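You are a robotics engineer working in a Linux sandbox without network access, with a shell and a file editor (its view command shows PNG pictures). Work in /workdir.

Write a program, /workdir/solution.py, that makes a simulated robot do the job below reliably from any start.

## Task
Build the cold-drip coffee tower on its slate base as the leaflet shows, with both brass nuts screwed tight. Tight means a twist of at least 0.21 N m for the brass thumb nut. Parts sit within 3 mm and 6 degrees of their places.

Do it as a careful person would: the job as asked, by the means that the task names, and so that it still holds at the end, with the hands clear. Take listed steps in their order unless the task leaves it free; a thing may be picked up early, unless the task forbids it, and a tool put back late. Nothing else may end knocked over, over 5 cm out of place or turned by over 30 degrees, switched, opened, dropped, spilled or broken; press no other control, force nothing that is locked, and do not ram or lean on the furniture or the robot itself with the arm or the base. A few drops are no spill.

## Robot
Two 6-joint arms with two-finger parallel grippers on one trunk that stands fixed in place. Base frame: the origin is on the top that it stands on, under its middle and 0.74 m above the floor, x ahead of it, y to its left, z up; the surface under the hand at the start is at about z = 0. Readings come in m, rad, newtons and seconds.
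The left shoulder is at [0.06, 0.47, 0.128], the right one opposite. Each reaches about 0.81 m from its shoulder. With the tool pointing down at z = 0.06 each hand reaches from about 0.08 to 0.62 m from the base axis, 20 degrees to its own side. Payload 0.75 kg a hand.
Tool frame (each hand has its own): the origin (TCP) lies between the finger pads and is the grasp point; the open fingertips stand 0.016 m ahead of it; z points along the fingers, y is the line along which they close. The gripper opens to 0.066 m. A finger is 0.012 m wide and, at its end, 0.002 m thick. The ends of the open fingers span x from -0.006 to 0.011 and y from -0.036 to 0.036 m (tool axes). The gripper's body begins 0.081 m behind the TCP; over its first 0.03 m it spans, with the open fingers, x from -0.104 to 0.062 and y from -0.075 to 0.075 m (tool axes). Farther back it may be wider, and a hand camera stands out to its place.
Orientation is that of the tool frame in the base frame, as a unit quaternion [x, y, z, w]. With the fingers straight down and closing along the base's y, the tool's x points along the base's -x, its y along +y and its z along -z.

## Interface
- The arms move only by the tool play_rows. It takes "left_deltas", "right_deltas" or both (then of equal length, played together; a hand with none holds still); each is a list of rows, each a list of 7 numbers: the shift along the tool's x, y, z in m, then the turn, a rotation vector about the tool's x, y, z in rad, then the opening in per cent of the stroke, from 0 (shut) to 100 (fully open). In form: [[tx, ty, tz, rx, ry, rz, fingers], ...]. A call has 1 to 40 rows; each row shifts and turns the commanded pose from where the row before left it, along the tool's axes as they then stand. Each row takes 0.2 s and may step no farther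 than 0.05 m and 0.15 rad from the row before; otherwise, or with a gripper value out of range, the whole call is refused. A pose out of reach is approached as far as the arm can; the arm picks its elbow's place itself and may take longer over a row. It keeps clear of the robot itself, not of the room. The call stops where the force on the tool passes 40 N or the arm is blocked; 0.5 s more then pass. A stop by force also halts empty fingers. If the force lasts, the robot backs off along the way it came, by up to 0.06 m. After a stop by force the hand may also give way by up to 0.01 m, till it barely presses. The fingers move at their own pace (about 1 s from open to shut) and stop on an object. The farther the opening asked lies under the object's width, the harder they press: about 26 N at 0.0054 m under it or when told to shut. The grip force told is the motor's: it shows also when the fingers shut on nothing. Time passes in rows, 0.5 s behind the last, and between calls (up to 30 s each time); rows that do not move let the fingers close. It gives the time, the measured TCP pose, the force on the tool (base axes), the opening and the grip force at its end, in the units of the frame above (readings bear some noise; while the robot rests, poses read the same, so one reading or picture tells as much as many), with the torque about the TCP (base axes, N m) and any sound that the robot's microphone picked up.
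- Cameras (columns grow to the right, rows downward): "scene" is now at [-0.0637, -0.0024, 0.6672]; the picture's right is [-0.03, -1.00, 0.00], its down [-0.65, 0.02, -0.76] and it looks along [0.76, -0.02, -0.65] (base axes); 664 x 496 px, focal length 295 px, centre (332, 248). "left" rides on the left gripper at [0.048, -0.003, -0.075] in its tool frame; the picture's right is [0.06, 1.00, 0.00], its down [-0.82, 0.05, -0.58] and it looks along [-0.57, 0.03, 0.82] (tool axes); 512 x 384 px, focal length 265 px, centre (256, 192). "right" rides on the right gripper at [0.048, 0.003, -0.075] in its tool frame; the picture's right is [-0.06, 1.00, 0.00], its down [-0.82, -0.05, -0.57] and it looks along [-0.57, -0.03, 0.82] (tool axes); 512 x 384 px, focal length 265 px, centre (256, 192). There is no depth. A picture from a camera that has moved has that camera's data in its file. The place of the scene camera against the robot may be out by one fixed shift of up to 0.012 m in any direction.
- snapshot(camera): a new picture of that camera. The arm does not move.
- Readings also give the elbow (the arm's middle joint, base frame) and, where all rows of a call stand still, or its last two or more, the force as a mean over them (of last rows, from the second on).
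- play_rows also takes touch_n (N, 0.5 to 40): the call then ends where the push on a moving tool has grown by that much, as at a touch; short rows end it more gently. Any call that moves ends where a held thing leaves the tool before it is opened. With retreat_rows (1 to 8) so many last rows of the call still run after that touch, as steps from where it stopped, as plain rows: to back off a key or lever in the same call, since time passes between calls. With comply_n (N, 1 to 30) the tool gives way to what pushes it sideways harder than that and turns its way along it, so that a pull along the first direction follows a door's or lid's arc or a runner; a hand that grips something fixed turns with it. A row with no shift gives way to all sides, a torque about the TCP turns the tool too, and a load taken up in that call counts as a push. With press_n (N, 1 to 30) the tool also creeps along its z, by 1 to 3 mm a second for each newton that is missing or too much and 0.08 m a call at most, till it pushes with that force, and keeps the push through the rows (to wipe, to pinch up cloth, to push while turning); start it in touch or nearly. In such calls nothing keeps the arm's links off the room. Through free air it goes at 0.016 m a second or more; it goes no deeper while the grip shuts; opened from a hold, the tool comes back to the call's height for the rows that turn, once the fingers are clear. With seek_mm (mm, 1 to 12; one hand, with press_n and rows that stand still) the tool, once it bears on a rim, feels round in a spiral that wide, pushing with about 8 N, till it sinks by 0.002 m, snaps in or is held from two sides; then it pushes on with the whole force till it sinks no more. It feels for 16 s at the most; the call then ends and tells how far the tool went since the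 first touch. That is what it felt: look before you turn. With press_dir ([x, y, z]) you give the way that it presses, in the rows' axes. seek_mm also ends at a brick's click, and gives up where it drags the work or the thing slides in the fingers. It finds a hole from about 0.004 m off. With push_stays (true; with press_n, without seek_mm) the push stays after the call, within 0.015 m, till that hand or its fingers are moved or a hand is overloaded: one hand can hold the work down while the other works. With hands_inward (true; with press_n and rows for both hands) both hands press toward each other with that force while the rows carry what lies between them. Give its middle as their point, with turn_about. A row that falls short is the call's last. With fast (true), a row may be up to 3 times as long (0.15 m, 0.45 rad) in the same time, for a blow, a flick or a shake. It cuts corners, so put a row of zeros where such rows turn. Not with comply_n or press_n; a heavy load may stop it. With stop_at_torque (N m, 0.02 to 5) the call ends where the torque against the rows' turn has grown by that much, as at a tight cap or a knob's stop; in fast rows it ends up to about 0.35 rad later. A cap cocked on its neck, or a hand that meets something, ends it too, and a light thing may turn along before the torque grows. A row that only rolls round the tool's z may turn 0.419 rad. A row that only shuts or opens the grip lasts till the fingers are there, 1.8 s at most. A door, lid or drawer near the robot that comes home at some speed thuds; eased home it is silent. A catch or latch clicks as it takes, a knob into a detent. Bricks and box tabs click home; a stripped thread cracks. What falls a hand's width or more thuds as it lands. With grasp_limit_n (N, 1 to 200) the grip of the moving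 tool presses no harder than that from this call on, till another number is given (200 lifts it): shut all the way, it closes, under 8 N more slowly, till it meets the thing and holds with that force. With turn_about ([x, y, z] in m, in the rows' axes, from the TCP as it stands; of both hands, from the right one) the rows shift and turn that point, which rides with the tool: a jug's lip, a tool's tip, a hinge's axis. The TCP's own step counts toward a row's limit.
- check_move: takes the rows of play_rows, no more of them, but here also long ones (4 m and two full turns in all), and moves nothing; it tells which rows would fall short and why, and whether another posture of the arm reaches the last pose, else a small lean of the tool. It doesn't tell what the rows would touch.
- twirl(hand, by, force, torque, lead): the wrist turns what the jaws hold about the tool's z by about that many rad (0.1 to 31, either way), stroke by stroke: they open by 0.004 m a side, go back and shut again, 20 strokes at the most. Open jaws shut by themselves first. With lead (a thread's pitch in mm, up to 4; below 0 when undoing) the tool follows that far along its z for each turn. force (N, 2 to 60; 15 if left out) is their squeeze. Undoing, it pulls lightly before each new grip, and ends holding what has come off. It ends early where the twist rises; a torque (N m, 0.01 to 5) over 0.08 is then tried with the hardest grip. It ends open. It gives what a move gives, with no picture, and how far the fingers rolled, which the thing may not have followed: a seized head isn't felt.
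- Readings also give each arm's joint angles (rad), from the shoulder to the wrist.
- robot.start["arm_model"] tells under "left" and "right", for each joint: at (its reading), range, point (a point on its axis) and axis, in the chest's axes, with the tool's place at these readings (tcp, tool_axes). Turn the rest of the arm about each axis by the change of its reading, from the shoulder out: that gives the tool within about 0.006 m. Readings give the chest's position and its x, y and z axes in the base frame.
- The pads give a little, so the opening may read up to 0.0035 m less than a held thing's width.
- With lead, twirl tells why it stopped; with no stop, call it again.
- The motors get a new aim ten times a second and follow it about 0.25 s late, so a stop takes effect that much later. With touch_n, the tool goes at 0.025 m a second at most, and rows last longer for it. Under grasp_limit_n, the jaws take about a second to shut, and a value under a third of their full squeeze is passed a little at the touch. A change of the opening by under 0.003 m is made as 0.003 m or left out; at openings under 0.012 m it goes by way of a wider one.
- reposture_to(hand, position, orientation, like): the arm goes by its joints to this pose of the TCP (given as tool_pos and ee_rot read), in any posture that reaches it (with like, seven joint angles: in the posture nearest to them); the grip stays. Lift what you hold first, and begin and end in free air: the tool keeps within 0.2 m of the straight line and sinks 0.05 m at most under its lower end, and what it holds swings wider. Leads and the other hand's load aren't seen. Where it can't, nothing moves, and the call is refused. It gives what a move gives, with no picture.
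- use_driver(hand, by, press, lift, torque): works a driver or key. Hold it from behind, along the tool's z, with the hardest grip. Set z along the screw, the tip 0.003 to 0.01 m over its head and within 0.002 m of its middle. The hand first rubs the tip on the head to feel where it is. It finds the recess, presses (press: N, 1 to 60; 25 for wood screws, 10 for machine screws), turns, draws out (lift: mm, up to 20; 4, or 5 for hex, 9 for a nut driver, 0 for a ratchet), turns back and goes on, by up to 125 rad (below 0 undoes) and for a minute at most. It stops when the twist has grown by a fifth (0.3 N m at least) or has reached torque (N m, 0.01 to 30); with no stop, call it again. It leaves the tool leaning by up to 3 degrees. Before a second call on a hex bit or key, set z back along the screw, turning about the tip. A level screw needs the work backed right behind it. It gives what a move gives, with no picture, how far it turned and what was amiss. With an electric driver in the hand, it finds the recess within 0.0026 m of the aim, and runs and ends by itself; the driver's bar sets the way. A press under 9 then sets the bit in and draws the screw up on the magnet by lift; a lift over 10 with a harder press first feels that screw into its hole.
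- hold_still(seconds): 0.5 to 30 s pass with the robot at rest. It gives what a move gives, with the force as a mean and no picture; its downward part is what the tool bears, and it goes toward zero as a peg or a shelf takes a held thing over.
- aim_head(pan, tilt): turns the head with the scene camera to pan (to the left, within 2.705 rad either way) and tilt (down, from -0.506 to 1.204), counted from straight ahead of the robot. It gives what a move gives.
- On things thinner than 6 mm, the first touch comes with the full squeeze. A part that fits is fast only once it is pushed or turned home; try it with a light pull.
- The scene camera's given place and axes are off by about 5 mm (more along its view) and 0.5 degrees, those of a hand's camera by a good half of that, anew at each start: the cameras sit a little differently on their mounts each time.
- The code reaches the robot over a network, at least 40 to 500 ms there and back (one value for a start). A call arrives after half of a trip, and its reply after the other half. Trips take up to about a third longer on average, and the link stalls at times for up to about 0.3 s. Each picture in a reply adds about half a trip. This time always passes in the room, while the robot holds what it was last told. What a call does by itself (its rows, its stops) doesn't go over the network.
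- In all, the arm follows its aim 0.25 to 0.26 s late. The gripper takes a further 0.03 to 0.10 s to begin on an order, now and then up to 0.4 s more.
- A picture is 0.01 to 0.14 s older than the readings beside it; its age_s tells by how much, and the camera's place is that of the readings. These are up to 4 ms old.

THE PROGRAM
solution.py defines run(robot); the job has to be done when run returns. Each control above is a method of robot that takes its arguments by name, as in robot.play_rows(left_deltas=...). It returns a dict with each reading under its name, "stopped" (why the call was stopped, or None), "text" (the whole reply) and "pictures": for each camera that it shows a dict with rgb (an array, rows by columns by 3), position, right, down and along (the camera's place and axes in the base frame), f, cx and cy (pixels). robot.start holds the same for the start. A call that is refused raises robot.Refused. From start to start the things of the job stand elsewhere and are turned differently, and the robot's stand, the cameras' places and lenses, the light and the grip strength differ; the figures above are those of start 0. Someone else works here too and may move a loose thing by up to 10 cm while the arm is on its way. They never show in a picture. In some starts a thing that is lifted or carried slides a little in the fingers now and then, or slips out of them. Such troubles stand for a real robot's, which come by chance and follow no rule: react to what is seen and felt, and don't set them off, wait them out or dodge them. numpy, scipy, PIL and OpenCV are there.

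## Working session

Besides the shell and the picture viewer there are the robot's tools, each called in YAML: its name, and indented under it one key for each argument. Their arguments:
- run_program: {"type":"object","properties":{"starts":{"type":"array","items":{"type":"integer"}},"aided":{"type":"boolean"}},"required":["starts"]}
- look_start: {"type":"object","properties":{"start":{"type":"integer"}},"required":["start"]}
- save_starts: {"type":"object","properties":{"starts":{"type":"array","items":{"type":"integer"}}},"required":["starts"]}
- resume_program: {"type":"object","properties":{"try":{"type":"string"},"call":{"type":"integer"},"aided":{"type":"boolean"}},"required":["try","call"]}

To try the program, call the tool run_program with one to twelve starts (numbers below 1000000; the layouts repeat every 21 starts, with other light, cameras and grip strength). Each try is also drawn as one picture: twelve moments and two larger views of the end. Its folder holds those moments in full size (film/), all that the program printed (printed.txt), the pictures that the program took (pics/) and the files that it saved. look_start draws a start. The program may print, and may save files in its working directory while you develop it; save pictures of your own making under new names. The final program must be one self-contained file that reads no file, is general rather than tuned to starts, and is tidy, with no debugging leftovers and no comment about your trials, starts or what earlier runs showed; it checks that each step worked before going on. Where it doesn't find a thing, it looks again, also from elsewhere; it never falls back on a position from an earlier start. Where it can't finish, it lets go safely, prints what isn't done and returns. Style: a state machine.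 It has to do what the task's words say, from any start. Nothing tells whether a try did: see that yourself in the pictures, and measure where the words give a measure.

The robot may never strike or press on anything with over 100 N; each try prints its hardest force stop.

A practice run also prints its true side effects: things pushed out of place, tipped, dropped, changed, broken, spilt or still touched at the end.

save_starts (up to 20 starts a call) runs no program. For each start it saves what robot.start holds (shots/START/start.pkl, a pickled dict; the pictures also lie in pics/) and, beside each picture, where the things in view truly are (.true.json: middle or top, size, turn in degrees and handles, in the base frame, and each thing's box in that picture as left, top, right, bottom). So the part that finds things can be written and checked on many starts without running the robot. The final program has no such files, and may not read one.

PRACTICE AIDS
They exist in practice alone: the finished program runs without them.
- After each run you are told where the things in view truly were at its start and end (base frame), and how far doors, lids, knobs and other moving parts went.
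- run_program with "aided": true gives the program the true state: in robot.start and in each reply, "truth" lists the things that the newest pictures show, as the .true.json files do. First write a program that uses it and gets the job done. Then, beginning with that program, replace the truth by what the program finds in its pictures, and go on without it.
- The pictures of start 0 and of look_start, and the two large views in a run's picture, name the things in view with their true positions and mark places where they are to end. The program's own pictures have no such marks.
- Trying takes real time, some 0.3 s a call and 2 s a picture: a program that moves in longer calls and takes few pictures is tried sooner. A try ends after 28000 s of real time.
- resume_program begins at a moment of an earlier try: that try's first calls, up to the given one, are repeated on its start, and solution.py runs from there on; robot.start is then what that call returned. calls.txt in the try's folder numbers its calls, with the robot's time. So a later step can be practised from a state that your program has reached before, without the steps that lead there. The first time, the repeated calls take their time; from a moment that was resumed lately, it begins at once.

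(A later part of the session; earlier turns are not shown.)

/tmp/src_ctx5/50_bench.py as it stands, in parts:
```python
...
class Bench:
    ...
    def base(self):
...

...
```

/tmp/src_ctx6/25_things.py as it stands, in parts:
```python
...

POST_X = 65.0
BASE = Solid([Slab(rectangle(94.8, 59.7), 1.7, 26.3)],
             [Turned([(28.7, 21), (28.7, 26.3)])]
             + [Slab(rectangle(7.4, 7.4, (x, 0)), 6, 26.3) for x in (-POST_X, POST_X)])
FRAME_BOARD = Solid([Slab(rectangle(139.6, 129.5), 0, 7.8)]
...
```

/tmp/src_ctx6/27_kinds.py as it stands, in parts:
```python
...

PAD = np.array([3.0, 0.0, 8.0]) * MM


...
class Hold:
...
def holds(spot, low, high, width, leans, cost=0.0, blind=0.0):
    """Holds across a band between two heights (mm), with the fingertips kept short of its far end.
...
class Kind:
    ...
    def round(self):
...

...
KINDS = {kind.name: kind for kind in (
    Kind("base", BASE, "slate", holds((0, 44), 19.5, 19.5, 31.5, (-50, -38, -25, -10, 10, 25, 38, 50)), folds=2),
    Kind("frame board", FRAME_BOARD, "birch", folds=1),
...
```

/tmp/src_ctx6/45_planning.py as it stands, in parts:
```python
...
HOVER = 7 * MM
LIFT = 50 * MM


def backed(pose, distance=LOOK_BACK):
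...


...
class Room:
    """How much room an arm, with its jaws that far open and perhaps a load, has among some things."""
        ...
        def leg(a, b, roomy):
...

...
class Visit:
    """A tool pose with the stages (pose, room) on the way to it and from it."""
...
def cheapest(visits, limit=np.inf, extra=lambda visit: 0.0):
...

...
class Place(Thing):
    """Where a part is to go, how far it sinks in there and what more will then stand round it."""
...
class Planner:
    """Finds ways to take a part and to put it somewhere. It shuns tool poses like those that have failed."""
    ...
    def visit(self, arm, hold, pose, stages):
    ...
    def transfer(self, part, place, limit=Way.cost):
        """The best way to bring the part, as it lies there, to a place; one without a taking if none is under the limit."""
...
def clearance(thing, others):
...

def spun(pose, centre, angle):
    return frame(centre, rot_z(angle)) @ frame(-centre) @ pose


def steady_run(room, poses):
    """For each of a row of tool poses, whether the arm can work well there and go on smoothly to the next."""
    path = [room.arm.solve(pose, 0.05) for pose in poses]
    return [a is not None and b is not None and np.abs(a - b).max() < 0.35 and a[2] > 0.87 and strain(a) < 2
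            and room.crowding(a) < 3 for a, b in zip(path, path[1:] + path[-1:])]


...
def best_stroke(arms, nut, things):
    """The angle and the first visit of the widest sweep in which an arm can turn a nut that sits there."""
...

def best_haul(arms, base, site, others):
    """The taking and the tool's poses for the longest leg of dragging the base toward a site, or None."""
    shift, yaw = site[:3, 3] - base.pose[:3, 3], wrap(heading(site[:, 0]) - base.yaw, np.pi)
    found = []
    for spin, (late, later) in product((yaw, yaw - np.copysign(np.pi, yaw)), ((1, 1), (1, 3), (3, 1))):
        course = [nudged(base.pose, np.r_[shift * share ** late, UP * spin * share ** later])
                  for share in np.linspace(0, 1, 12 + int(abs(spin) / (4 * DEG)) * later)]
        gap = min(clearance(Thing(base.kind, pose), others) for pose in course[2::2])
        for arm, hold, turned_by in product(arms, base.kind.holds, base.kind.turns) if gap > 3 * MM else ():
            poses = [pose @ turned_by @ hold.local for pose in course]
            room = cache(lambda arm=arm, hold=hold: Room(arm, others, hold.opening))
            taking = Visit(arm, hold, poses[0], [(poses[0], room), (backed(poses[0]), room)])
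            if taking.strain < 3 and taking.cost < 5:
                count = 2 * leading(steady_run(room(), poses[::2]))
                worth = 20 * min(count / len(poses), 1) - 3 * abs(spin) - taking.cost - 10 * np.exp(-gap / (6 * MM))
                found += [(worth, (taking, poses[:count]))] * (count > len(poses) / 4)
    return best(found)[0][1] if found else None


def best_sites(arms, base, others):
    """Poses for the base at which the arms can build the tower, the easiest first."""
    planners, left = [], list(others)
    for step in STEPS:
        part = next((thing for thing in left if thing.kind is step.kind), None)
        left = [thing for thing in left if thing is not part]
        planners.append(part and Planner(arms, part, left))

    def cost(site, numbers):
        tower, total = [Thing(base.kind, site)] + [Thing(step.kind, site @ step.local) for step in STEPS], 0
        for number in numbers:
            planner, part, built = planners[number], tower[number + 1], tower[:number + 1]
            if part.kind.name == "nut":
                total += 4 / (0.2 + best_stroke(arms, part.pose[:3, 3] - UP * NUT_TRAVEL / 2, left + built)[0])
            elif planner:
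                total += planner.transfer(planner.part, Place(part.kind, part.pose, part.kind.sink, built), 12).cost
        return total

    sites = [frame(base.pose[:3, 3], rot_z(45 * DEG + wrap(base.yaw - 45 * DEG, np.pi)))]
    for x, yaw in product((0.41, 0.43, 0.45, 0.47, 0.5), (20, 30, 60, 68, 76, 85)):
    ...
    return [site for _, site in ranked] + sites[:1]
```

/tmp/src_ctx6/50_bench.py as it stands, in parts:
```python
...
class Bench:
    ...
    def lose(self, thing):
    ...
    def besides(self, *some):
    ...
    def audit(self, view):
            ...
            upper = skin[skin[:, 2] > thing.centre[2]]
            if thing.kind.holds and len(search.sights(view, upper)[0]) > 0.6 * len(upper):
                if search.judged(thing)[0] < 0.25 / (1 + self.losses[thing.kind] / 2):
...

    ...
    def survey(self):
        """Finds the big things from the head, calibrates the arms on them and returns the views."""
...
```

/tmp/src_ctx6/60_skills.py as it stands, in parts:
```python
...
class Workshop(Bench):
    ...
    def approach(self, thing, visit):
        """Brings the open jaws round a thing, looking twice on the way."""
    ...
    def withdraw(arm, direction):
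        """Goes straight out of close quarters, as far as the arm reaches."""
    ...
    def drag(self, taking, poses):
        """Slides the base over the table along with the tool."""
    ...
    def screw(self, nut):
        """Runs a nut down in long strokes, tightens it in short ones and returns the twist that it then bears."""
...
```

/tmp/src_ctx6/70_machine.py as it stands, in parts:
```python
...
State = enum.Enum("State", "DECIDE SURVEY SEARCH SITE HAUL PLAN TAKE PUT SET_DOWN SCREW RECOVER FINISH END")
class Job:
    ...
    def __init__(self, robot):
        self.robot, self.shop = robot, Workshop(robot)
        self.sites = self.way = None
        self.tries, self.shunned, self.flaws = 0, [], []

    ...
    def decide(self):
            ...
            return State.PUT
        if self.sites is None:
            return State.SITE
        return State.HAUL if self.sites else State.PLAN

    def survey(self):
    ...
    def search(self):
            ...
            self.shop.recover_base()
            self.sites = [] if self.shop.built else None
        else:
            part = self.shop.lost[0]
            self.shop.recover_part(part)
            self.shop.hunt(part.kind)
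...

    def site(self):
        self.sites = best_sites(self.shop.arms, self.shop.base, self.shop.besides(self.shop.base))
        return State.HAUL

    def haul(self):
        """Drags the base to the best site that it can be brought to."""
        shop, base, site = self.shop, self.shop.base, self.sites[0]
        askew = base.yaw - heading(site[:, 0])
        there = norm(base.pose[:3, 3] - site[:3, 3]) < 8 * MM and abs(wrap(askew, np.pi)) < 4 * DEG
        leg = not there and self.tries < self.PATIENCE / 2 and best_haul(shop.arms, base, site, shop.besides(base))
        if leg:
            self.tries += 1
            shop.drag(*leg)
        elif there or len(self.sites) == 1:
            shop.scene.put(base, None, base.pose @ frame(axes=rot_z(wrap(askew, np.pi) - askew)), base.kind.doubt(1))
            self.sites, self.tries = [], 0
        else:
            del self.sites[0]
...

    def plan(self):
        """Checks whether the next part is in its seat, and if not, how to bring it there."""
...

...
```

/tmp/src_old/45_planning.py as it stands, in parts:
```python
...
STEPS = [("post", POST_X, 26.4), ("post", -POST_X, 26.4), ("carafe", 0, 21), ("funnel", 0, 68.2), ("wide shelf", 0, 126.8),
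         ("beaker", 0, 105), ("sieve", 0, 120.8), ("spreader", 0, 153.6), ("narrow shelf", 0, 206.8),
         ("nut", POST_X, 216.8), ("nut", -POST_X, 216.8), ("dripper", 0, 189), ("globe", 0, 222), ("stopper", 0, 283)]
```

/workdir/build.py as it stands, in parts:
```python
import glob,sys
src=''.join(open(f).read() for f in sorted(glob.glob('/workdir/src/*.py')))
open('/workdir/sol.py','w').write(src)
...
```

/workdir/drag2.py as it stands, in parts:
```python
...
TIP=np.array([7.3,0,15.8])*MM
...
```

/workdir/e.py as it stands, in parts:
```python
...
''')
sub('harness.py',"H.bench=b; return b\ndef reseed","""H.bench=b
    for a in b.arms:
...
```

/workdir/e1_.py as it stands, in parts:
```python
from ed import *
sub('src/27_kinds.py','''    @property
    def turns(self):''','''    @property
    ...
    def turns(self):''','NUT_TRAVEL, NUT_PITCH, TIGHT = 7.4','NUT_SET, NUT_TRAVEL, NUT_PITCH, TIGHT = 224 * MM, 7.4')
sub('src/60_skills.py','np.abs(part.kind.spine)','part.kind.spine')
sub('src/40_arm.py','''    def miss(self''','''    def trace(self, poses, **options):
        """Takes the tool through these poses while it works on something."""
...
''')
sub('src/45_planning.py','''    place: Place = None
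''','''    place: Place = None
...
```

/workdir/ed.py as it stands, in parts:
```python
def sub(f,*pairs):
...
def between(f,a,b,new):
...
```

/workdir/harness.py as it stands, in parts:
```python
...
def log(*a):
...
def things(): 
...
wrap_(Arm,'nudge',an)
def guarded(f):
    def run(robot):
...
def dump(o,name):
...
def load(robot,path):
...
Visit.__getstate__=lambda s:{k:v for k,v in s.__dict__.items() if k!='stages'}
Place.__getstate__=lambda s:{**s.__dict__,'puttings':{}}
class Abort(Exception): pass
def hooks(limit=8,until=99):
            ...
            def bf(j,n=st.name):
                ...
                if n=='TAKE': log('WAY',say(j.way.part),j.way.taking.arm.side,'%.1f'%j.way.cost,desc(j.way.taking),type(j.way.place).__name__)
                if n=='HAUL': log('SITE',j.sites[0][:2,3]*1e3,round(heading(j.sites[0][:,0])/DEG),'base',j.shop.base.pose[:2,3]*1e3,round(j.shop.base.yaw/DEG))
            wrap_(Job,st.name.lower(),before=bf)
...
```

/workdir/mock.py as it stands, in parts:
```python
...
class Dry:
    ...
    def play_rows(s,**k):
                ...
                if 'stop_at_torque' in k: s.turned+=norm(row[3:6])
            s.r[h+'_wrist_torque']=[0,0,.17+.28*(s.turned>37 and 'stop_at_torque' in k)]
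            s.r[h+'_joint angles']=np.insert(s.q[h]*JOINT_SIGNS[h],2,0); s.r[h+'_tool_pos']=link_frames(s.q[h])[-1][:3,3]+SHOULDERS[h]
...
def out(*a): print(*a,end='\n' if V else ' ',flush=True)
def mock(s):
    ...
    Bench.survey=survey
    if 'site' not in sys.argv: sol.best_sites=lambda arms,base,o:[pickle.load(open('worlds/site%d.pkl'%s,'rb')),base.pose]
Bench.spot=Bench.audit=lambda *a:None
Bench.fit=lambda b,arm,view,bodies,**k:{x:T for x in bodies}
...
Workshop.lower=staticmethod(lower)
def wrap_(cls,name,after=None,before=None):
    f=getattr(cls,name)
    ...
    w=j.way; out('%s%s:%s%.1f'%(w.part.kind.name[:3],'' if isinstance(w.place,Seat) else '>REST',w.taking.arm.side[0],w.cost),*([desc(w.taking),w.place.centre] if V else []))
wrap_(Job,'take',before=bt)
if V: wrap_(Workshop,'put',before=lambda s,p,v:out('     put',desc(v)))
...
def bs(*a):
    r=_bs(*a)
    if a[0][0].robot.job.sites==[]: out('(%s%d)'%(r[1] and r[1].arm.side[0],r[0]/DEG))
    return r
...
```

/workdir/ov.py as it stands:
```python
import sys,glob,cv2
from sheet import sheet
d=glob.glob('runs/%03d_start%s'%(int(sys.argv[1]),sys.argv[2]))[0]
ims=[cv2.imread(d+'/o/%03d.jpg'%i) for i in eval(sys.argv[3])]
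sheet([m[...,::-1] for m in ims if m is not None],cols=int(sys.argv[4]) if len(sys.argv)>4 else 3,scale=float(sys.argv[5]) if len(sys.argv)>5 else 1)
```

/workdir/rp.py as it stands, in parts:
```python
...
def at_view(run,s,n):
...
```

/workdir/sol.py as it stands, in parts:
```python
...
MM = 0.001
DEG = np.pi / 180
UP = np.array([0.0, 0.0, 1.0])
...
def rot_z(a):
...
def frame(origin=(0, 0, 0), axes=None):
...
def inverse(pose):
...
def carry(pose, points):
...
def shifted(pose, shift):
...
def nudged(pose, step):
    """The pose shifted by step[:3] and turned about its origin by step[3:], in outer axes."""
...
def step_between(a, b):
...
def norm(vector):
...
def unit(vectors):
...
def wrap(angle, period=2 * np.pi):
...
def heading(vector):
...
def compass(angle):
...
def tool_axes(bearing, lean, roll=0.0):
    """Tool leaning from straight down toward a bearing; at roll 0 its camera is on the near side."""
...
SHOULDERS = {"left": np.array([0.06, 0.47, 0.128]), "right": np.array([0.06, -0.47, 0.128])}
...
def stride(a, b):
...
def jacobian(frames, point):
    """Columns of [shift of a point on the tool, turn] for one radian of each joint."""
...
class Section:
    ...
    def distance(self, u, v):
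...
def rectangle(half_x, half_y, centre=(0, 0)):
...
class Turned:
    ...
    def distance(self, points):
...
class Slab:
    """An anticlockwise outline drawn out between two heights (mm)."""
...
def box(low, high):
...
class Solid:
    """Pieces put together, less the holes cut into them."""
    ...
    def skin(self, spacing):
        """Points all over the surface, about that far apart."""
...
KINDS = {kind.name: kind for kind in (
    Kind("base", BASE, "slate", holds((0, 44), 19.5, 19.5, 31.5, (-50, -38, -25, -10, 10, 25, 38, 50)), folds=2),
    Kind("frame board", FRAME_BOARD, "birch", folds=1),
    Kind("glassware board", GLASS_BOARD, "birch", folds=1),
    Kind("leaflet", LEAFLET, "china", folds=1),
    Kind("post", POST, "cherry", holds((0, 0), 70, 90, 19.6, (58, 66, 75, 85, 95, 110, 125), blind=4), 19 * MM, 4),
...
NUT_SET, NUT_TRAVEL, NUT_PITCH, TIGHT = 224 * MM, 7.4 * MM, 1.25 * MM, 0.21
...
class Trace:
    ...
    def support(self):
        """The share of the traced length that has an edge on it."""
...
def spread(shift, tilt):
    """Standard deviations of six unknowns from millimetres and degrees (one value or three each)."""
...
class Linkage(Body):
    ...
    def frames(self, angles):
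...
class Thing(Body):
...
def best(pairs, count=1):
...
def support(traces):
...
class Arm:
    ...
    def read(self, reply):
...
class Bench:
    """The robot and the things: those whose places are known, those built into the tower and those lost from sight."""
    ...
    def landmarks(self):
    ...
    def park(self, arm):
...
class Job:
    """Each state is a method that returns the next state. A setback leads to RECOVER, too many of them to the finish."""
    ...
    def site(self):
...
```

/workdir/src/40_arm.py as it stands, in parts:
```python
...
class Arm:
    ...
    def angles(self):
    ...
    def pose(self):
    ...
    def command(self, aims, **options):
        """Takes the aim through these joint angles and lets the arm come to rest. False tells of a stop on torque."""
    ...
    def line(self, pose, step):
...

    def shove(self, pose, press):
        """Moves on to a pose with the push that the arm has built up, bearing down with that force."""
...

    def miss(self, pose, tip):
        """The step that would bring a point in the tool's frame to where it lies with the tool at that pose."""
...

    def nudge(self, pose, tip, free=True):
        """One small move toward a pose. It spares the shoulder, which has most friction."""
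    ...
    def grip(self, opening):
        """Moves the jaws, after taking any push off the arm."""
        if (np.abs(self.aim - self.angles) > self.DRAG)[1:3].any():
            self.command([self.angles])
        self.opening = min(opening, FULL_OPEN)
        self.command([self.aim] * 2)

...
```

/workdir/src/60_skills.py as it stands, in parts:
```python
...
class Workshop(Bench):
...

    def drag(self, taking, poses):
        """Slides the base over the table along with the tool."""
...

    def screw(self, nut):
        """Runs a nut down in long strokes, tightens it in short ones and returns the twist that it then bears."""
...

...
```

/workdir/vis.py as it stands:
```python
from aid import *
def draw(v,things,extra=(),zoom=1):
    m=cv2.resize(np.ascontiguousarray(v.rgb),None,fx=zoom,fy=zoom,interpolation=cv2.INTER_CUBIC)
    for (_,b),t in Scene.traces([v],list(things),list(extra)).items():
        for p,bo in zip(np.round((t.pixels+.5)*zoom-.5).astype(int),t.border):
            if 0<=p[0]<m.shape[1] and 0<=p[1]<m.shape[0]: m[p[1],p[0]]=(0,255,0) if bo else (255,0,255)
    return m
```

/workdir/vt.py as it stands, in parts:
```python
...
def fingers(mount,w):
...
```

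```bash
cd /workdir
cat > /tmp/e2.py <<'E'
import sys; sys.path.insert(0,'/workdir')
from ed import *
sub('src/25_things.py','BASE = Solid([Slab(rectangle(94.8, 59.7), 1.7, 26.3)],','BASE = Solid([Slab(rectangle(94.8, 59.7), 1.7, 26.3), box((-75, -40, 0), (75, 40, 2))],')
sub('src/27_kinds.py','''Kind("base", BASE, "slate", holds((0, 44), 19.5, 19.5, 31.5, (-50, -38, -25, -10, 10, 25, 38, 50)), folds=2),''','''Kind("base", BASE, "slate", folds=2),''',
'''PAD = np.array([3.0, 0.0, 8.0]) * MM
''','''PAD, TIP = np.array([[3.0, 0.0, 8.0], [8.3, 0.0, 15.8]]) * MM
''')
sub('src/50_bench.py','if thing.kind.holds and len(','if (thing.kind.sink or thing is self.base) and len(')
between('src/45_planning.py','def best_haul','def best_sites','''def sockets(pose):
    return carry(pose, np.array([(POST_X, 0, 26.3), (-POST_X, 0, 26.3)]) * MM)


def apart(pose, site):
    return np.linalg.norm(sockets(pose) - sockets(site), axis=1).max()


def towed(pose, end, target):
    """The base's poses while one socket is drawn in an arc to a target and the other one trails behind."""
    hitch, trail = sockets(pose)[[end, 1 - end]]
    swung = wrap(heading(target - trail) - heading(hitch - trail))
    arc = np.linspace((0, norm(hitch - trail)), (swung, norm(target - trail)), int(norm(target - hitch) / (4 * MM)) + 2)
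    for point in [trail + compass(heading(hitch - trail) + angle) * radius for angle, radius in arc]:
        trail = point - unit(point - trail) * 2 * POST_X * MM
        yield frame((point + trail) * (0.5, 0.5, 0), rot_z(heading(point - trail) + end * np.pi))


def best_haul(arms, base, site, others):
    """The first leg of walking the base to a site, socket by socket: a visit and the fingertips' course, or None."""
    points = np.vstack([carry(thing.pose, thing.solid.skin(8 * MM)) for thing in others])
    points = points[(points[:, 2] < 30 * MM) & (cdist(points, [base.centre, site[:3, 3]]).min(1) < 0.2)]
    rooms = [Room(arm, others, 0) for arm in arms]

    def legs(pose, goal, end, more):
        """The cost of the whole walk and the socket's course, for each leg that it may begin with."""
        change = step_between(pose, goal)
        for share in (1, 0.7, 0.4)[:1 + more]:
            course = list(towed(pose, end, sockets(nudged(pose, change * share))[end]))
            gap = min(base.solid.distance(carry(inverse(stage), points)).min() for stage in course[:0:-3])
            left = apart(course[-1], goal)
            rest = min(cost for cost, _ in legs(course[-1], goal, 1 - end, more - 1)) if more and left > AT_SITE else 60 * left
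            yield 1 + len(course) / 20 + 8 * np.exp(-gap / (6 * MM)) + rest, [sockets(stage)[end] for stage in course]

    def hitches(course):
        for room, aside in product(rooms, (0, -25, 25)):
            axes = tool_axes(heading(course[len(course) // 2] - SHOULDERS[room.arm.side]) + aside * DEG, 40 * DEG)
            poses = [frame(point + UP * 4 * MM, axes) @ frame(-TIP) for point in course]
            stages = [(pose, lambda room=room: room) for pose in (poses[0], backed(poses[0]), *poses[::-4])]
            yield Visit(room.arm, Hold(None, 0, slack=0), poses[0], stages)

    walks = [(-cost, course) for turned_by, end in product(base.kind.turns, (0, 1))
             for cost, course in legs(base.pose, site @ turned_by, end, 2) if cost < 16 and len(course) > 3]
    options = ((cheapest(hitches(course), 4), course) for _, course in best(walks, len(walks)))
    return next((option for option in options if option[0]), None)


''')
sub('src/45_planning.py','LIFT = 50 * MM\n','LIFT = 50 * MM\nAT_SITE = 10 * MM\n')
between('src/60_skills.py','    def drag(','    def screw(','''    def drag(self, visit, course):
        """Sets the shut fingertips into a socket and draws the base along by it. It is then to be found anew."""
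        arm, start = visit.arm, self.base.pose
        self.approach(self.base, visit)
        course = carry(self.base.pose @ inverse(start), course)
        self.lose(self.base)
        arm.nudge(shifted(arm.pose, -UP * 8 * MM), TIP, free=False)
        for _ in range(2):
            arm.shove(UP * 0, 10)
        for _ in range(len(course) // 2 + 12):
            ahead = course - carry(arm.pose, TIP)
            distances = np.linalg.norm(ahead[:, :2], axis=1)
            if distances[-1] < 4 * MM or ahead[0, 2] > 11 * MM or abs(arm.aim[0] - arm.angles[0]) > 0.22:
                break
            way = unit(ahead[min(distances.argmin() + 3, len(course) - 1)] * (1, 1, 0))
            arm.shove(way * min(distances[-1] + 2 * MM, 15 * MM), 10)
        arm.relax()
        self.withdraw(arm, UP)

''')
between('src/40_arm.py','    def shove(','    def miss(','''    def shove(self, shift, press):
        """Moves on by a shift with the push that the arm has built up, and bears down more nearly with that force."""
        lift = jacobian(self.joints.frames(self.angles), self.pose[:3, 3])[2] * (self.press - press) / self.STIFFNESS
        lead = self.aim - self.angles + 0.5 * lift
        self.command([angles + lead for angles in self.line(shifted(self.pose, shift), 3 * MM)])

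    def relax(self):
        """Takes any push off the arm."""
        if (np.abs(self.aim - self.angles) > np.maximum(self.DRAG, 0.008))[:3].any():
            self.command(list(np.linspace(self.aim, self.angles, 2 + int(stride(self.aim, self.angles) / (20 * MM)))[1:]))

''')
sub('src/40_arm.py','''        """Moves the jaws, after taking any push off the arm."""
        if (np.abs(self.aim - self.angles) > self.DRAG)[1:3].any():
            self.command([self.angles])
''','''        self.relax()
''')
E
python3 /tmp/e2.py && python3 build.py && cat > h1.py <<'E'
# offline: walks for all layouts
import sys,time
from mock import *
tips=np.array([[557,73.8],[553.2,78.5],[543.3,87.3],[533.3,95.7],[523.1,103],[512.2,109],[501.9,113.4],[491.5,116.6],[481.6,117.7],[473.4,117.7],[461.3,111.4],[458.9,110.5],[452.1,105.3]])
for L in(110,130,160,200):
    tr=tips[0]-L*compass(16*DEG)[:2]; o=[]
    for p in tips[1:]: tr=p-unit(p-tr)*L; o.append(round(heading(p-tr)/DEG))
    print(L,o[1::2],'true 22 29 35 39 42 42')
for s in range(20):
    mock(s); rb=Dry(pickle.load(open(f'shots/{s}/start.pkl','rb'))); rb.job=j=Job(rb); b=j.shop; b.survey(); site=pickle.load(open('worlds/site%d.pkl'%s,'rb')); t=time.time(); o=[]
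    for k in range(6):
        if min(apart(b.base.pose,site@f) for f in b.base.kind.turns)<AT_SITE: o.append('OK'); break
        r=best_haul(b.arms,b.base,site,b.besides(b.base))
        if not r: o.append('none'); break
        end=int(norm(sockets(b.base.pose)[1]-r[1][0])<.01); c=list(towed(b.base.pose,end,r[1][-1])); b.base.local=c[-1]
        o.append('%s%d gap %d'%(r[0].arm.side[0],len(c)*4,1e3*min(clearance(Thing(b.base.kind,p),b.besides(b.base)) for p in c[1:])))
    print(s,*o,'%.1fs'%(time.time()-t),sep=' | ')
E
OMP_NUM_THREADS=1 python3 h1.py
```

```text
110 [25, 38, 50, 60, 69, 72] true 22 29 35 39 42 42
130 [24, 34, 44, 52, 58, 60] true 22 29 35 39 42 42
160 [22, 31, 38, 44, 48, 49] true 22 29 35 39 42 42
200 [21, 28, 33, 38, 40, 41] true 22 29 35 39 42 42
0 | r60 gap 30 | r80 gap 19 | OK | 0.7s
1 | r44 gap 19 | r172 gap 21 | OK | 0.6s
2 | r56 gap 29 | r132 gap 24 | OK | 0.5s
3 | l156 gap 30 | l108 gap 28 | OK | 0.7s
4 | r152 gap 18 | r32 gap 33 | OK | 0.6s
5 | r68 gap 30 | l36 gap 25 | OK | 0.5s
6 | l172 gap 30 | l40 gap 33 | OK | 0.6s
7 | r92 gap 23 | OK | 0.3s
8 | l160 gap 24 | r48 gap 28 | OK | 0.7s
9 | l32 gap 28 | r128 gap 28 | OK | 0.5s
10 | OK | 0.0s
11 | l160 gap 26 | l88 gap 27 | l48 gap 23 | OK | 1.1s
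12 | l128 gap 12 | l72 gap 21 | OK | 0.6s
13 | l52 gap 26 | l152 gap 25 | OK | 0.6s
14 | l200 gap 14 | l20 gap 27 | OK | 0.6s
15 | l88 gap 22 | l40 gap 23 | OK | 0.6s
16 | r116 gap 4 | OK | 0.3s
17 | l56 gap 19 | l164 gap 18 | OK | 0.6s
18 | r44 gap 28 | r168 gap 23 | OK | 0.6s
19 | r96 gap 21 | r24 gap 32 | OK | 0.5s
```

```bash
cd /workdir && cat > /tmp/e3.py <<'E'
import sys; sys.path.insert(0,'/workdir')
from ed import *
between('src/45_planning.py','def sockets(','    def hitches(','''def apart(pose, site):
    """How far a socket of the base lies from its place at a site."""
    return min(max(norm(carry(pose, end * SOCKET) - carry(site, flip * end * SOCKET)) for end in (1, -1)) for flip in (1, -1))


def towed(pose, end, goal):
    """The base's poses while it is drawn by the socket at one end, in an arc, till that end lies as at the goal.

    The base follows like a trailer with its axle at the other end's pivot.
    """
    hitch, target = carry(pose, end * SOCKET), carry(goal, end * SOCKET)
    for _ in range(3):
        axle, course = carry(pose, -end * PIVOT), []
        first = heading(hitch - axle), norm(hitch - axle)
        last = first[0] + wrap(heading(target - axle) - first[0]), norm(target - axle)
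        arc = np.linspace(first, last, int(norm(target - hitch) / (4 * MM)) + 2)
        for point in [axle + compass(angle) * radius for angle, radius in arc]:
            course.append(frame(point, rot_z(heading(end * (point - axle)))) @ frame(-end * SOCKET))
            axle = carry(course[-1], -end * PIVOT)
        target = target + 0.8 * (carry(goal, end * PIVOT) - carry(course[-1], end * PIVOT))
    return course


def best_haul(arms, base, site, others):
    """The first leg of walking the base to a site, end by end: a visit and the fingertips' course, or None."""
    points = np.vstack([carry(thing.pose, thing.solid.skin(8 * MM)) for thing in others])
    points = points[(points[:, 2] < 30 * MM) & (cdist(points, [base.centre, site[:3, 3]]).min(1) < 0.25)]
    rooms = [Room(arm, others, 0) for arm in arms]

    def legs(pose, goal, end, more):
        """The cost of the whole walk and the socket's course, for each leg that it may begin with."""
        for share in (1, 0.7, 0.4)[:1 + more]:
            course = towed(pose, end, nudged(pose, step_between(pose, goal) * share))
            gap = min(base.solid.distance(carry(inverse(stage), points)).min() for stage in course[:0:-3])
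            left = apart(course[-1], goal)
            rest = min(cost for cost, _ in legs(course[-1], goal, -end, more - 1)) if more and left > AT_SITE else 60 * left
            yield (1 + len(course) / 20 + 8 * np.exp(-gap / (8 * MM)) + rest,
                   [carry(stage, end * SOCKET) + UP * BASE_TOP * MM for stage in course])

''')
sub('src/45_planning.py','product(base.kind.turns, (0, 1))','product(base.kind.turns, (1, -1))',
'AT_SITE = 10 * MM\n','AT_SITE = 10 * MM\nSOCKET, PIVOT = np.array([(POST_X, 0, 0), (125, 0, 0)]) * MM\n')
sub('src/25_things.py','POST_X = 65.0','POST_X, BASE_TOP = 65.0, 26.3','1.7, 26.3)','1.7, BASE_TOP)','(28.7, 26.3)','(28.7, BASE_TOP)','6, 26.3)','6, BASE_TOP)')
between('h1.py','tips=','for s in','')
sub('h1.py',"min(apart(b.base.pose,site@f) for f in b.base.kind.turns)","apart(b.base.pose,site)",
"end=int(norm(sockets(b.base.pose)[1]-r[1][0])<.01); c=list(towed(b.base.pose,end,r[1][-1]))","c=tow(b.base.pose,r[1])")
sub('mock.py',"def wrap_(",'''def tow(pose,pts):
    pts=np.array(pts)*(1,1,0); end=np.sign(carry(inverse(pose),pts[0])[0]); axle=carry(pose,-end*PIVOT); c=[]
    for p in pts: c.append(frame(p,rot_z(heading(end*(p-axle))))@frame(-end*SOCKET)); axle=carry(c[-1],-end*PIVOT)
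    return c
def recover_base(b):
    for a in b.arms: b.park(a)
    b.base.local=nudged(tow(b.base.pose,b.course)[-1],np.random.randn(6)*spread((3,3,0),(0,0,1.5))); b.lost.remove(b.base); b.things.append(b.base); out('leg')
Bench.recover_base=recover_base
def wrap_(''',"wrap_(Job,'take',before=bt)","wrap_(Job,'take',before=bt); wrap_(Workshop,'drag',before=lambda s,v,c:setattr(s,'course',c))",
"            s.r[h+'_wrist_torque']","            s.r[h+'_force']=[0,0,10]; s.r[h+'_wrist_torque']")
E
python3 /tmp/e3.py && python3 build.py && OMP_NUM_THREADS=1 python3 h1.py
```

```text
0 | r80 gap 18 | r108 gap 19 | OK | 1.4s
1 | r80 gap 17 | r104 gap 21 | r128 gap 21 | OK | 1.6s
2 | r108 gap 19 | r108 gap 19 | r52 gap 24 | OK | 1.5s
3 | l168 gap 8 | r16 gap 5 | r16 gap 7 | r16 gap 5 | r16 gap 7 | r16 gap 5 | 3.8s
4 | r156 gap 22 | l16 gap 24 | OK | 1.1s
5 | l100 gap 24 | OK | 0.6s
6 | l44 gap 19 | l188 gap 15 | l72 gap 16 | OK | 1.7s
7 | r64 gap 23 | r84 gap 28 | OK | 1.2s
8 | l156 gap 24 | r44 gap 28 | OK | 1.3s
9 | r64 gap 49 | r80 gap 31 | r96 gap 33 | OK | 1.6s
10 | OK | 0.0s
11 | l152 gap 26 | l64 gap 29 | l48 gap 23 | OK | 1.9s
12 | none | 0.5s
13 | l68 gap 22 | l200 gap 13 | l68 gap 24 | OK | 1.8s
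14 | r128 gap 25 | l112 gap 18 | l48 gap 22 | OK | 1.8s
15 | l84 gap 29 | l24 gap 30 | OK | 1.1s
16 | none | 0.5s
17 | l140 gap 21 | r184 gap 22 | l48 gap 33 | OK | 1.7s
18 | r56 gap 14 | r192 gap 15 | r48 gap 35 | OK | 1.8s
19 | r108 gap 19 | r52 gap 22 | OK | 1.2s
```

```bash
cd /workdir && grep -E 'fit|sweep' runs/027_start9/log.txt | head -36 | cut -c1-140
```

```text
   2 sweep leaflet 0.72
   7 sweep leaflet 0.66
   7 sweep base 0.80
   7 sweep frame board 0.78
   7 sweep glassware board 0.62
   9 fit 3 sup 0.92 len 551
   9 fit 3 sup 0.63 len 2169 | 0.83 base tilt 0.0 err [ 7.4  1.5 -0.7] ttilt 0
   9 fit 3 sup 0.88 len 165 | 0.88 leaflet tilt 0.0 err [ 7.2  3.8 -0.5] ttilt 0
  11 fit 4 sup 0.87 len 552
  11 fit 4 sup 0.81 len 1379 | 0.83 base tilt 0.0 err [ 7.4  1.5 -0.7] ttilt 0
  11 fit 4 sup 0.93 len 122 | 0.93 leaflet tilt 0.0 err [ 7.5  2.7 -0.5] ttilt 0
  13 fit 5 sup 0.94 len 552
  13 fit 5 sup 0.64 len 2308 | 0.85 base tilt 0.0 err [ 7.4  1.5 -0.7] ttilt 0
  13 fit 5 sup 0.77 len 256 | 0.77 leaflet tilt 0.0 err [ 7.1  3.2 -0.5] ttilt 0
  15 fit 6 sup 0.91 len 552
  15 fit 6 sup 0.61 len 2505 | 0.81 base tilt 0.0 err [ 7.4  1.5 -0.7] ttilt 0
  15 fit 6 sup 0.93 len 114 | 0.93 leaflet tilt 0.0 err [ 7.1  3.1 -0.5] ttilt 0
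  17 fit 7 sup 0.90 len 552
  17 fit 7 sup 0.62 len 2341 | 0.78 base tilt 0.0 err [ 7.4  1.5 -0.7] ttilt 0
  17 fit 7 sup 0.81 len 253 | 0.81 leaflet tilt 0.0 err [ 7.   3.3 -0.5] ttilt 0
  19 fit 8 sup 0.96 len 552
  19 fit 8 sup 0.60 len 1563
  19 fit 8 sup 0.78 len 313 | 0.78 leaflet tilt 0.0 err [ 7.   3.2 -0.5] ttilt 0
  22 fit 9 sup 0.95 len 583
  22 fit 9 sup 0.44 len 1391 | 0.15 base tilt 0.0 err [-0.7 -2.5 -0.7] ttilt 0
  22 fit 9 sup 0.46 len 313 | 0.46 leaflet tilt 0.0 err [-0.9 -0.7 -0.5] ttilt 0
  24 fit 10 sup 0.93 len 583
  24 fit 10 sup 0.44 len 2059 | 0.23 base tilt 0.0 err [-0.5 -2.4 -0.7] ttilt 0
  24 fit 10 sup 0.23 len 117 | 0.23 leaflet tilt 0.0 err [-0.7 -0.7 -0.5] ttilt 0
  26 fit 11 sup 0.94 len 583
  26 fit 11 sup 0.73 len 1672 | 0.82 base tilt 0.0 err [-0.5 -2.1 -0.7] ttilt 0
  26 fit 11 sup 0.65 len 351 | 0.65 leaflet tilt 0.0 err [-0.6 -0.8 -0.5] ttilt 0
  28 fit 12 sup 0.94 len 583
  28 fit 12 sup 0.64 len 1009 | 0.11 base tilt 0.0 err [-0.5 -2.1 -0.7] ttilt 0
  28 fit 12 sup 0.72 len 331 | 0.72 leaflet tilt 0.0 err [-1.1 -0.7 -0.5] ttilt 0
  31 fit 13 sup 0.73 len 2683 | 0.78 base tilt 0.0 err [-0.6 -2.3 -0.7] ttilt 0
```

```bash
cd /workdir && cat > /tmp/e4.py <<'E'
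import sys; sys.path.insert(0,'/workdir')
from ed import *
s=open('src/45_planning.py').read(); i=s.index('def apart(')
open('src/45_planning.py','w').write(s[:i].replace('AT_SITE = 10 * MM\nSOCKET, PIVOT = np.array([(POST_X, 0, 0), (125, 0, 0)]) * MM\n',''))
between('src/45_planning.py','def spun(','def steady_run','')
open('src/47_siting.py','w').write('''# ---------------------------------------------------------------- where to build: both arms must reach the tower's top

AT_SITE = 10 * MM
SOCKET, PIVOT = np.array([(POST_X, 0, 0), (125, 0, 0)]) * MM


'''+s[i:s.index('def best_haul(')]+'''class Siting:
    """Weighs sites for the base, and finds how to walk it there end by end."""
    ROUNDS = (((0, 1, 4, 8), 14), ((9, 10), 8), ((2, 3), 8))  # the steps to weigh, and how many sites to keep then

    def __init__(self, arms, others):
        self.arms, self.others = arms, others
        points = np.vstack([carry(thing.pose, thing.solid.skin(8 * MM)) for thing in others])
        self.kerbs = points[(points[:, 2] < 30 * MM) & (np.abs(points[:, 1]) < 0.35)]
        self.planners, left = [], list(others)
        for step in STEPS:
            part = next((thing for thing in left if thing.kind is step.kind), None)
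            left = [thing for thing in left if thing is not part]
            self.planners.append(part and Planner(arms, part, left))
        self.sites = []
        for x, yaw in product((0.41, 0.43, 0.45, 0.47, 0.5), (12, 20, 30, 60, 68, 76, 85)):
            row = [frame((x, y, 0), rot_z(yaw * DEG)) for y in np.arange(-0.15, 0.16, 0.015)]
            site = max(row, key=lambda site: min(self.gap(site), 25 * MM) - 0.15 * abs(site[1, 3]))
            self.sites += [(0.0, site)] * int(self.gap(site) > 8 * MM)
        for numbers, kept in self.ROUNDS:
            self.sites = best([(worth + self.worth(site, numbers), site) for worth, site in self.sites], kept)

    def gap(self, site):
        return BASE.distance(carry(inverse(site), self.kerbs)).min()

    def worth(self, site, numbers):
        """The less, the harder these steps would be at a site."""
        tower, cost = [Thing(KINDS["base"], site)] + [Thing(step.kind, site @ step.local) for step in STEPS], 0.0
        for number in numbers:
            planner, part, built = self.planners[number], tower[number + 1], tower[:number + 1]
            if part.kind.name == "nut":
                cost += 5 / (0.15 + best_stroke(self.arms, part.pose[:3, 3] - UP * NUT_TRAVEL / 2, self.others + built)[0])
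            elif planner:
                way = planner.transfer(planner.part, Place(part.kind, part.pose, part.kind.sink, built), 12)
                cost += way.cost if way.taking else 20
        return -cost

    def legs(self, pose, goal, end, more):
        """The cost of the whole walk and the socket's course, for each leg that it may begin with."""
        for share in (1, 0.7, 0.4)[:1 + more]:
            stages = towed(pose, end, nudged(pose, step_between(pose, goal) * share))
            course = [carry(stage, end * SOCKET) + UP * BASE_TOP * MM for stage in stages]
            if len(course) > 5 and cdist(course, list(SHOULDERS.values())).max(0).min() < 0.72:
                cost = 1 + len(course) / 20 + 8 * np.exp(-min(map(self.gap, stages[:0:-3])) / (8 * MM))
                rests = self.legs(stages[-1], goal, -end, more - 1) if more and apart(stages[-1], goal) > AT_SITE else []
                yield cost + min([1.5 * (apart(stages[-1], goal) / AT_SITE) ** 2] + [rest for rest, _ in rests]), course

    def hitches(self, course):
        """Visits that put the shut fingertips over the start of a course and can follow it."""
        for room, aside in product([Room(arm, self.others, 0) for arm in self.arms], (0, -25, 25)):
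            axes = tool_axes(heading(course[len(course) // 2] - SHOULDERS[room.arm.side]) + aside * DEG, 40 * DEG)
            poses = [frame(point + UP * 4 * MM, axes) @ frame(-TIP) for point in course]
            stages = [(pose, lambda room=room: room) for pose in (poses[0], backed(poses[0]), *poses[::-4])]
            yield Visit(room.arm, Hold(None, 0, slack=0), poses[0], stages)

    def next_leg(self, pose, margin):
        """A visit and a course toward a site that is worth that much more than this pose, or None."""
        least = sum(self.worth(pose, numbers) for numbers, _ in self.ROUNDS) + margin
        walks = [(worth - 0.4 * cost, course) for worth, site in self.sites if worth > least
                 for turned_by, end in product(KINDS["base"].turns, (1, -1))
                 for cost, course in self.legs(pose, site @ turned_by, end, 2) if cost < 22 and worth - 0.4 * cost > least]
        options = ((cheapest(self.hitches(course), 4), course) for _, course in best(walks, len(walks)))
        return next((option for option in options if option[0]), None)


''')
sub('src/70_machine.py','''        if self.sites is None:
            return State.SITE
        return State.HAUL if self.sites else State.PLAN
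''','''        return State.PLAN if self.sited else State.SITE
''','''            self.sites = [] if self.shop.built else None
''','''            self.sited = bool(self.shop.built)
''','''        self.sites = self.way = None
''','''        self.siting = self.leg = self.way = None
        self.sited = False
''','''            part = self.shop.lost[0]
''','''            part, self.siting = self.shop.lost[0], None
''')
between('src/70_machine.py','    def site(','    def plan(','''    def site(self):
        """Weighs whether to haul the base to a better site. Its +x end is taken to be the one ahead or to the left."""
        shop, base = self.shop, self.shop.base
        base.local = frame(base.pose[:3, 3], rot_z(45 * DEG + wrap(base.yaw - 45 * DEG, np.pi)))
        self.siting = self.siting or Siting(shop.arms, shop.besides(base))
        self.leg = self.tries < self.PATIENCE / 2 and self.siting.next_leg(base.pose, 0.5 + 0.3 * self.tries)
        if self.leg:
            return State.HAUL
        self.sited, self.siting, self.tries = True, None, 0
        return State.DECIDE

    def haul(self):
        self.tries += 1
        self.shop.drag(*self.leg)
        return State.DECIDE

''')
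sub('mock.py',"    if 'site' not in sys.argv: sol.best_sites=lambda arms,base,o:[pickle.load(open('worlds/site%d.pkl'%s,'rb')),base.pose]\n","",
"job.sites==[]","job.sited","        for a in b.arms: b.park(a)\n    Bench","        for a in b.arms: b.park(a)\n        if 'site' not in sys.argv: b.base.local=pickle.load(open('worlds/site%d.pkl'%s,'rb')); b.robot.job.sited=True\n    Bench")
sub('harness.py',"log('SITE',j.sites[0][:2,3]*1e3,round(heading(j.sites[0][:,0])/DEG),","log('LEG',j.leg[0].arm.side,j.leg[1][0][:2]*1e3,j.leg[1][-1][:2]*1e3,",
"Place.__getstate__","Planner.__getstate__=lambda s:{**s.__dict__,'known_takings':{}}\nPlace.__getstate__",
"def guarded(f):","wrap_(Arm,'shove',lambda s,r,*a:log('   shove tip',carry(s.pose,TIP)*1e3,'F',np.array(s.reply[s.side+'_force']),'lead',(s.aim-s.angles)[:3]*1e3))\ndef guarded(f):")
E
python3 /tmp/e4.py && python3 build.py && cat > h1.py <<'E'
# offline: siting and walks: python3 h1.py "[layouts]" site
import sys,time
from mock import *
import mock as M; M.V=False
for s in eval(sys.argv[1]):
    mock(s); rb=Dry(pickle.load(open(f'shots/{s}/start.pkl','rb'))); rb.job=j=Job(rb); b=j.shop; b.survey(); t=time.time(); o=[]
    show=lambda p:'(%d %d %d)'%(*p[:2,3]*1e3,heading(p[:,0])/DEG)
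    while True:
        S=j.siting=j.siting or Siting(b.arms,b.besides(b.base)); st=j.site(); o.append(show(b.base.pose)+'%.1f'%sum(S.worth(b.base.pose,n) for n,_ in S.ROUNDS))
        if st is not State.HAUL: break
        o.append('%s%d g%d'%(j.leg[0].arm.side[0],len(j.leg[1])*4,1e3*min(map(S.gap,tow(b.base.pose,j.leg[1])[1:]))))
        j.haul(); j.search()
    pickle.dump(b.base.pose,open('worlds/site%d.pkl'%s,'wb'))
    print('\n',s,*o,'best',show(S.sites[0][1]),'%.1f'%S.sites[0][0],'%.0fs'%(time.time()-t))
E
export OMP_NUM_THREADS=1; (python3 h1.py "range(10)" site > /tmp/h1a.txt 2>&1 &  python3 h1.py "range(10,20)" site > /tmp/h1b.txt 2>&1 & ) ; python3 ov.py 27 9 "[9,10,12]" 3 1
```

```text
(no output)
```

View /workdir/v/a.png

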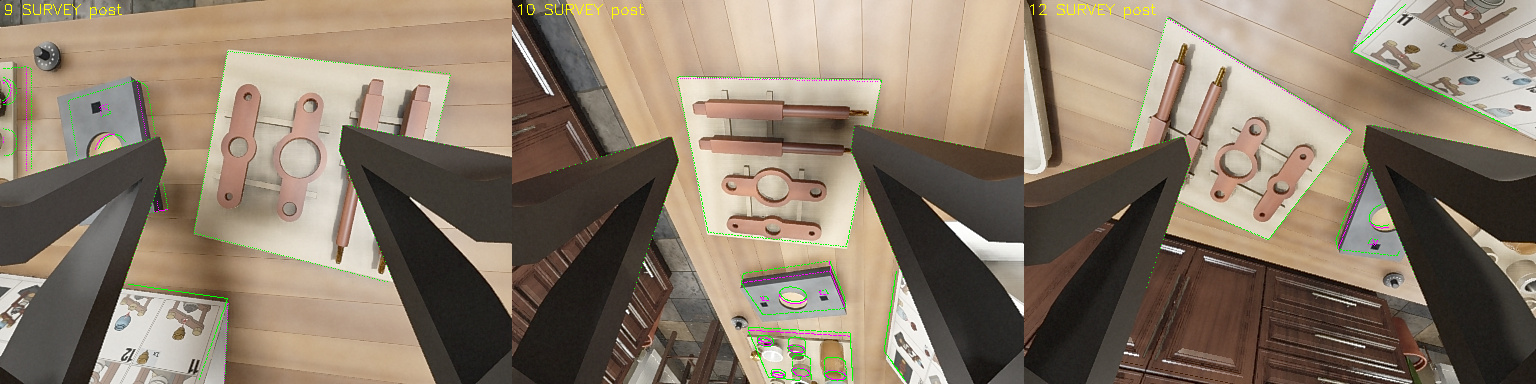

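```bash
cd /workdir && sleep 200; cat /tmp/h1a.txt /tmp/h1b.txt | grep -v '^leg' | grep . | cut -c1-200
```

```text
 0 (469 -29 -33)-96.2 r76 g24 (428 -57 -16)-36.7 r96 g24 (425 3 9)-31.0 best (430 0 12) -30.9 69s
 1 (509 0 117)-99.1 r164 g10 (433 -71 -14)-51.5 r116 g7 (429 5 19)-35.5 best (430 0 20) -35.4 56s
 10 (496 2 76)-36.4 best (430 0 20) -34.5 37s
 11 (556 134 -16)-84.7 l148 g25 (466 64 16)-47.5 l76 g31 (427 22 0)-49.6 l44 g13 (407 -4 11)-29.7 best (410 0 12) -29.8 82s
 12 (501 50 114)-91.8 r108 g17 (436 41 81)-35.7 best (410 14 12) -34.5 59s
```

```bash
cd /workdir && cat > /tmp/a4.py <<'E'
import sys; sys.path.insert(0,'/workdir')
from rp import *
os.chdir('/tmp/rp')
import collections
D=collections.defaultdict(list)
for s,ns in ((4,range(19,75,1)),(9,range(22,60,2))):
  for n in ns:
    try: b,arm,v=at_view(27,s,n)
    except FileNotFoundError: continue
    tr=b.fit(arm,v,b.landmarks()+list(arm.fingers.values()))
    m=[tr[x] for x in b.landmarks()]
    D[s,'ALL'].append(support(m))
    for x in b.landmarks():
        if tr[x].length>120: D[s,x.kind.name].append(tr[x].support)
for k,v in D.items(): print(k,len(v),np.percentile(v,[0,10,50,90])*100)
E
sleep 240; OMP_NUM_THREADS=1 python3 /tmp/a4.py;  cat /tmp/h1a.txt /tmp/h1b.txt | grep -v '^leg' | grep . | cut -c1-200
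```

```text
(4, 'ALL') 54 [38.3 69.3 76.7 83. ]
(4, 'glassware board') 41 [40.4 60.2 73.5 81.4]
(4, 'base') 35 [22.4 68.7 82.4 88.9]
(4, 'frame board') 24 [71.4 74.4 83.8 94.5]
(4, 'narrow shelf') 21 [72.1 74.3 84.  86.3]
(4, 'wide shelf') 19 [64.1 79.7 84.2 88.4]
(4, 'post') 40 [53.1 66.5 75.6 84.1]
(4, 'funnel') 3 [73.5 74.2 77.  79.1]
(4, 'beaker') 1 [71.4 71.4 71.4 71.4]
(9, 'ALL') 14 [27.8 56.3 65.5 74. ]
(9, 'frame board') 4 [22.6 37.6 74.3 81.8]
(9, 'glassware board') 13 [19.3 56.6 67.6 73.2]
(9, 'narrow shelf') 3 [48.7 52.9 69.5 72.3]
(9, 'post') 5 [52.1 53.1 63.1 82.3]
(9, 'wide shelf') 3 [27.9 35.4 65.  66.1]
(9, 'base') 8 [33.8 63.9 78.9 85. ]
 0 (469 -29 -33)-96.2 r76 g24 (428 -57 -16)-36.7 r96 g24 (425 3 9)-31.0 best (430 0 12) -30.9 69s
 1 (509 0 117)-99.1 r164 g10 (433 -71 -14)-51.5 r116 g7 (429 5 19)-35.5 best (430 0 20) -35.4 56s
 2 (442 -109 94)-33.9 r80 g26 (485 -146 73)-33.2 r148 g24 (408 -87 31)-30.7 best (410 -105 20) -29.8 67s
 3 (587 32 -20)-145.1 l76 g28 (523 15 -6)-75.1 l76 g32 (459 -3 1)-69.0 l32 g16 (438 7 9)-43.7 best (430 0 12) -37.4 64s
 4 (550 -33 65)-35.4 r172 g20 (421 -14 20)-29.0 best (410 0 12) -28.6 48s
 5 (500 46 15)-33.4 l104 g27 (405 25 10)-28.5 best (410 14 12) -28.7 59s
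 6 (503 36 106)-82.0 l84 g28 (446 12 85)-34.4 best (410 0 12) -31.8 46s
 10 (496 2 76)-36.4 best (430 0 20) -34.5 37s
 11 (556 134 -16)-84.7 l148 g25 (466 64 16)-47.5 l76 g31 (427 22 0)-49.6 l44 g13 (407 -4 11)-29.7 best (410 0 12) -29.8 82s
 12 (501 50 114)-91.8 r108 g17 (436 41 81)-35.7 best (410 14 12) -34.5 59s
 13 (576 0 -7)-131.3 l96 g26 (490 -11 3)-40.5 l52 g19 (452 3 14)-33.7 best (470 14 76) -32.9 50s
 14 (500 66 98)-80.2 r136 g17 (415 49 59)-61.3 l120 g21 (445 -25 25)-31.6 best (410 0 12) -29.6 65s
 15 (456 62 5)-66.7 l72 g34 (423 25 20)-34.0 l40 g38 (425 7 10)-32.1 best (430 0 12) -31.5 62s
(l24) (r108) 
 16 (534 -29 29)-39.2 best (450 -30 68) -34.4 38s
 17 (564 29 -22)-114.9 l148 g28 (450 -20 8)-28.2 best (430 0 12) -28.2 41s
```

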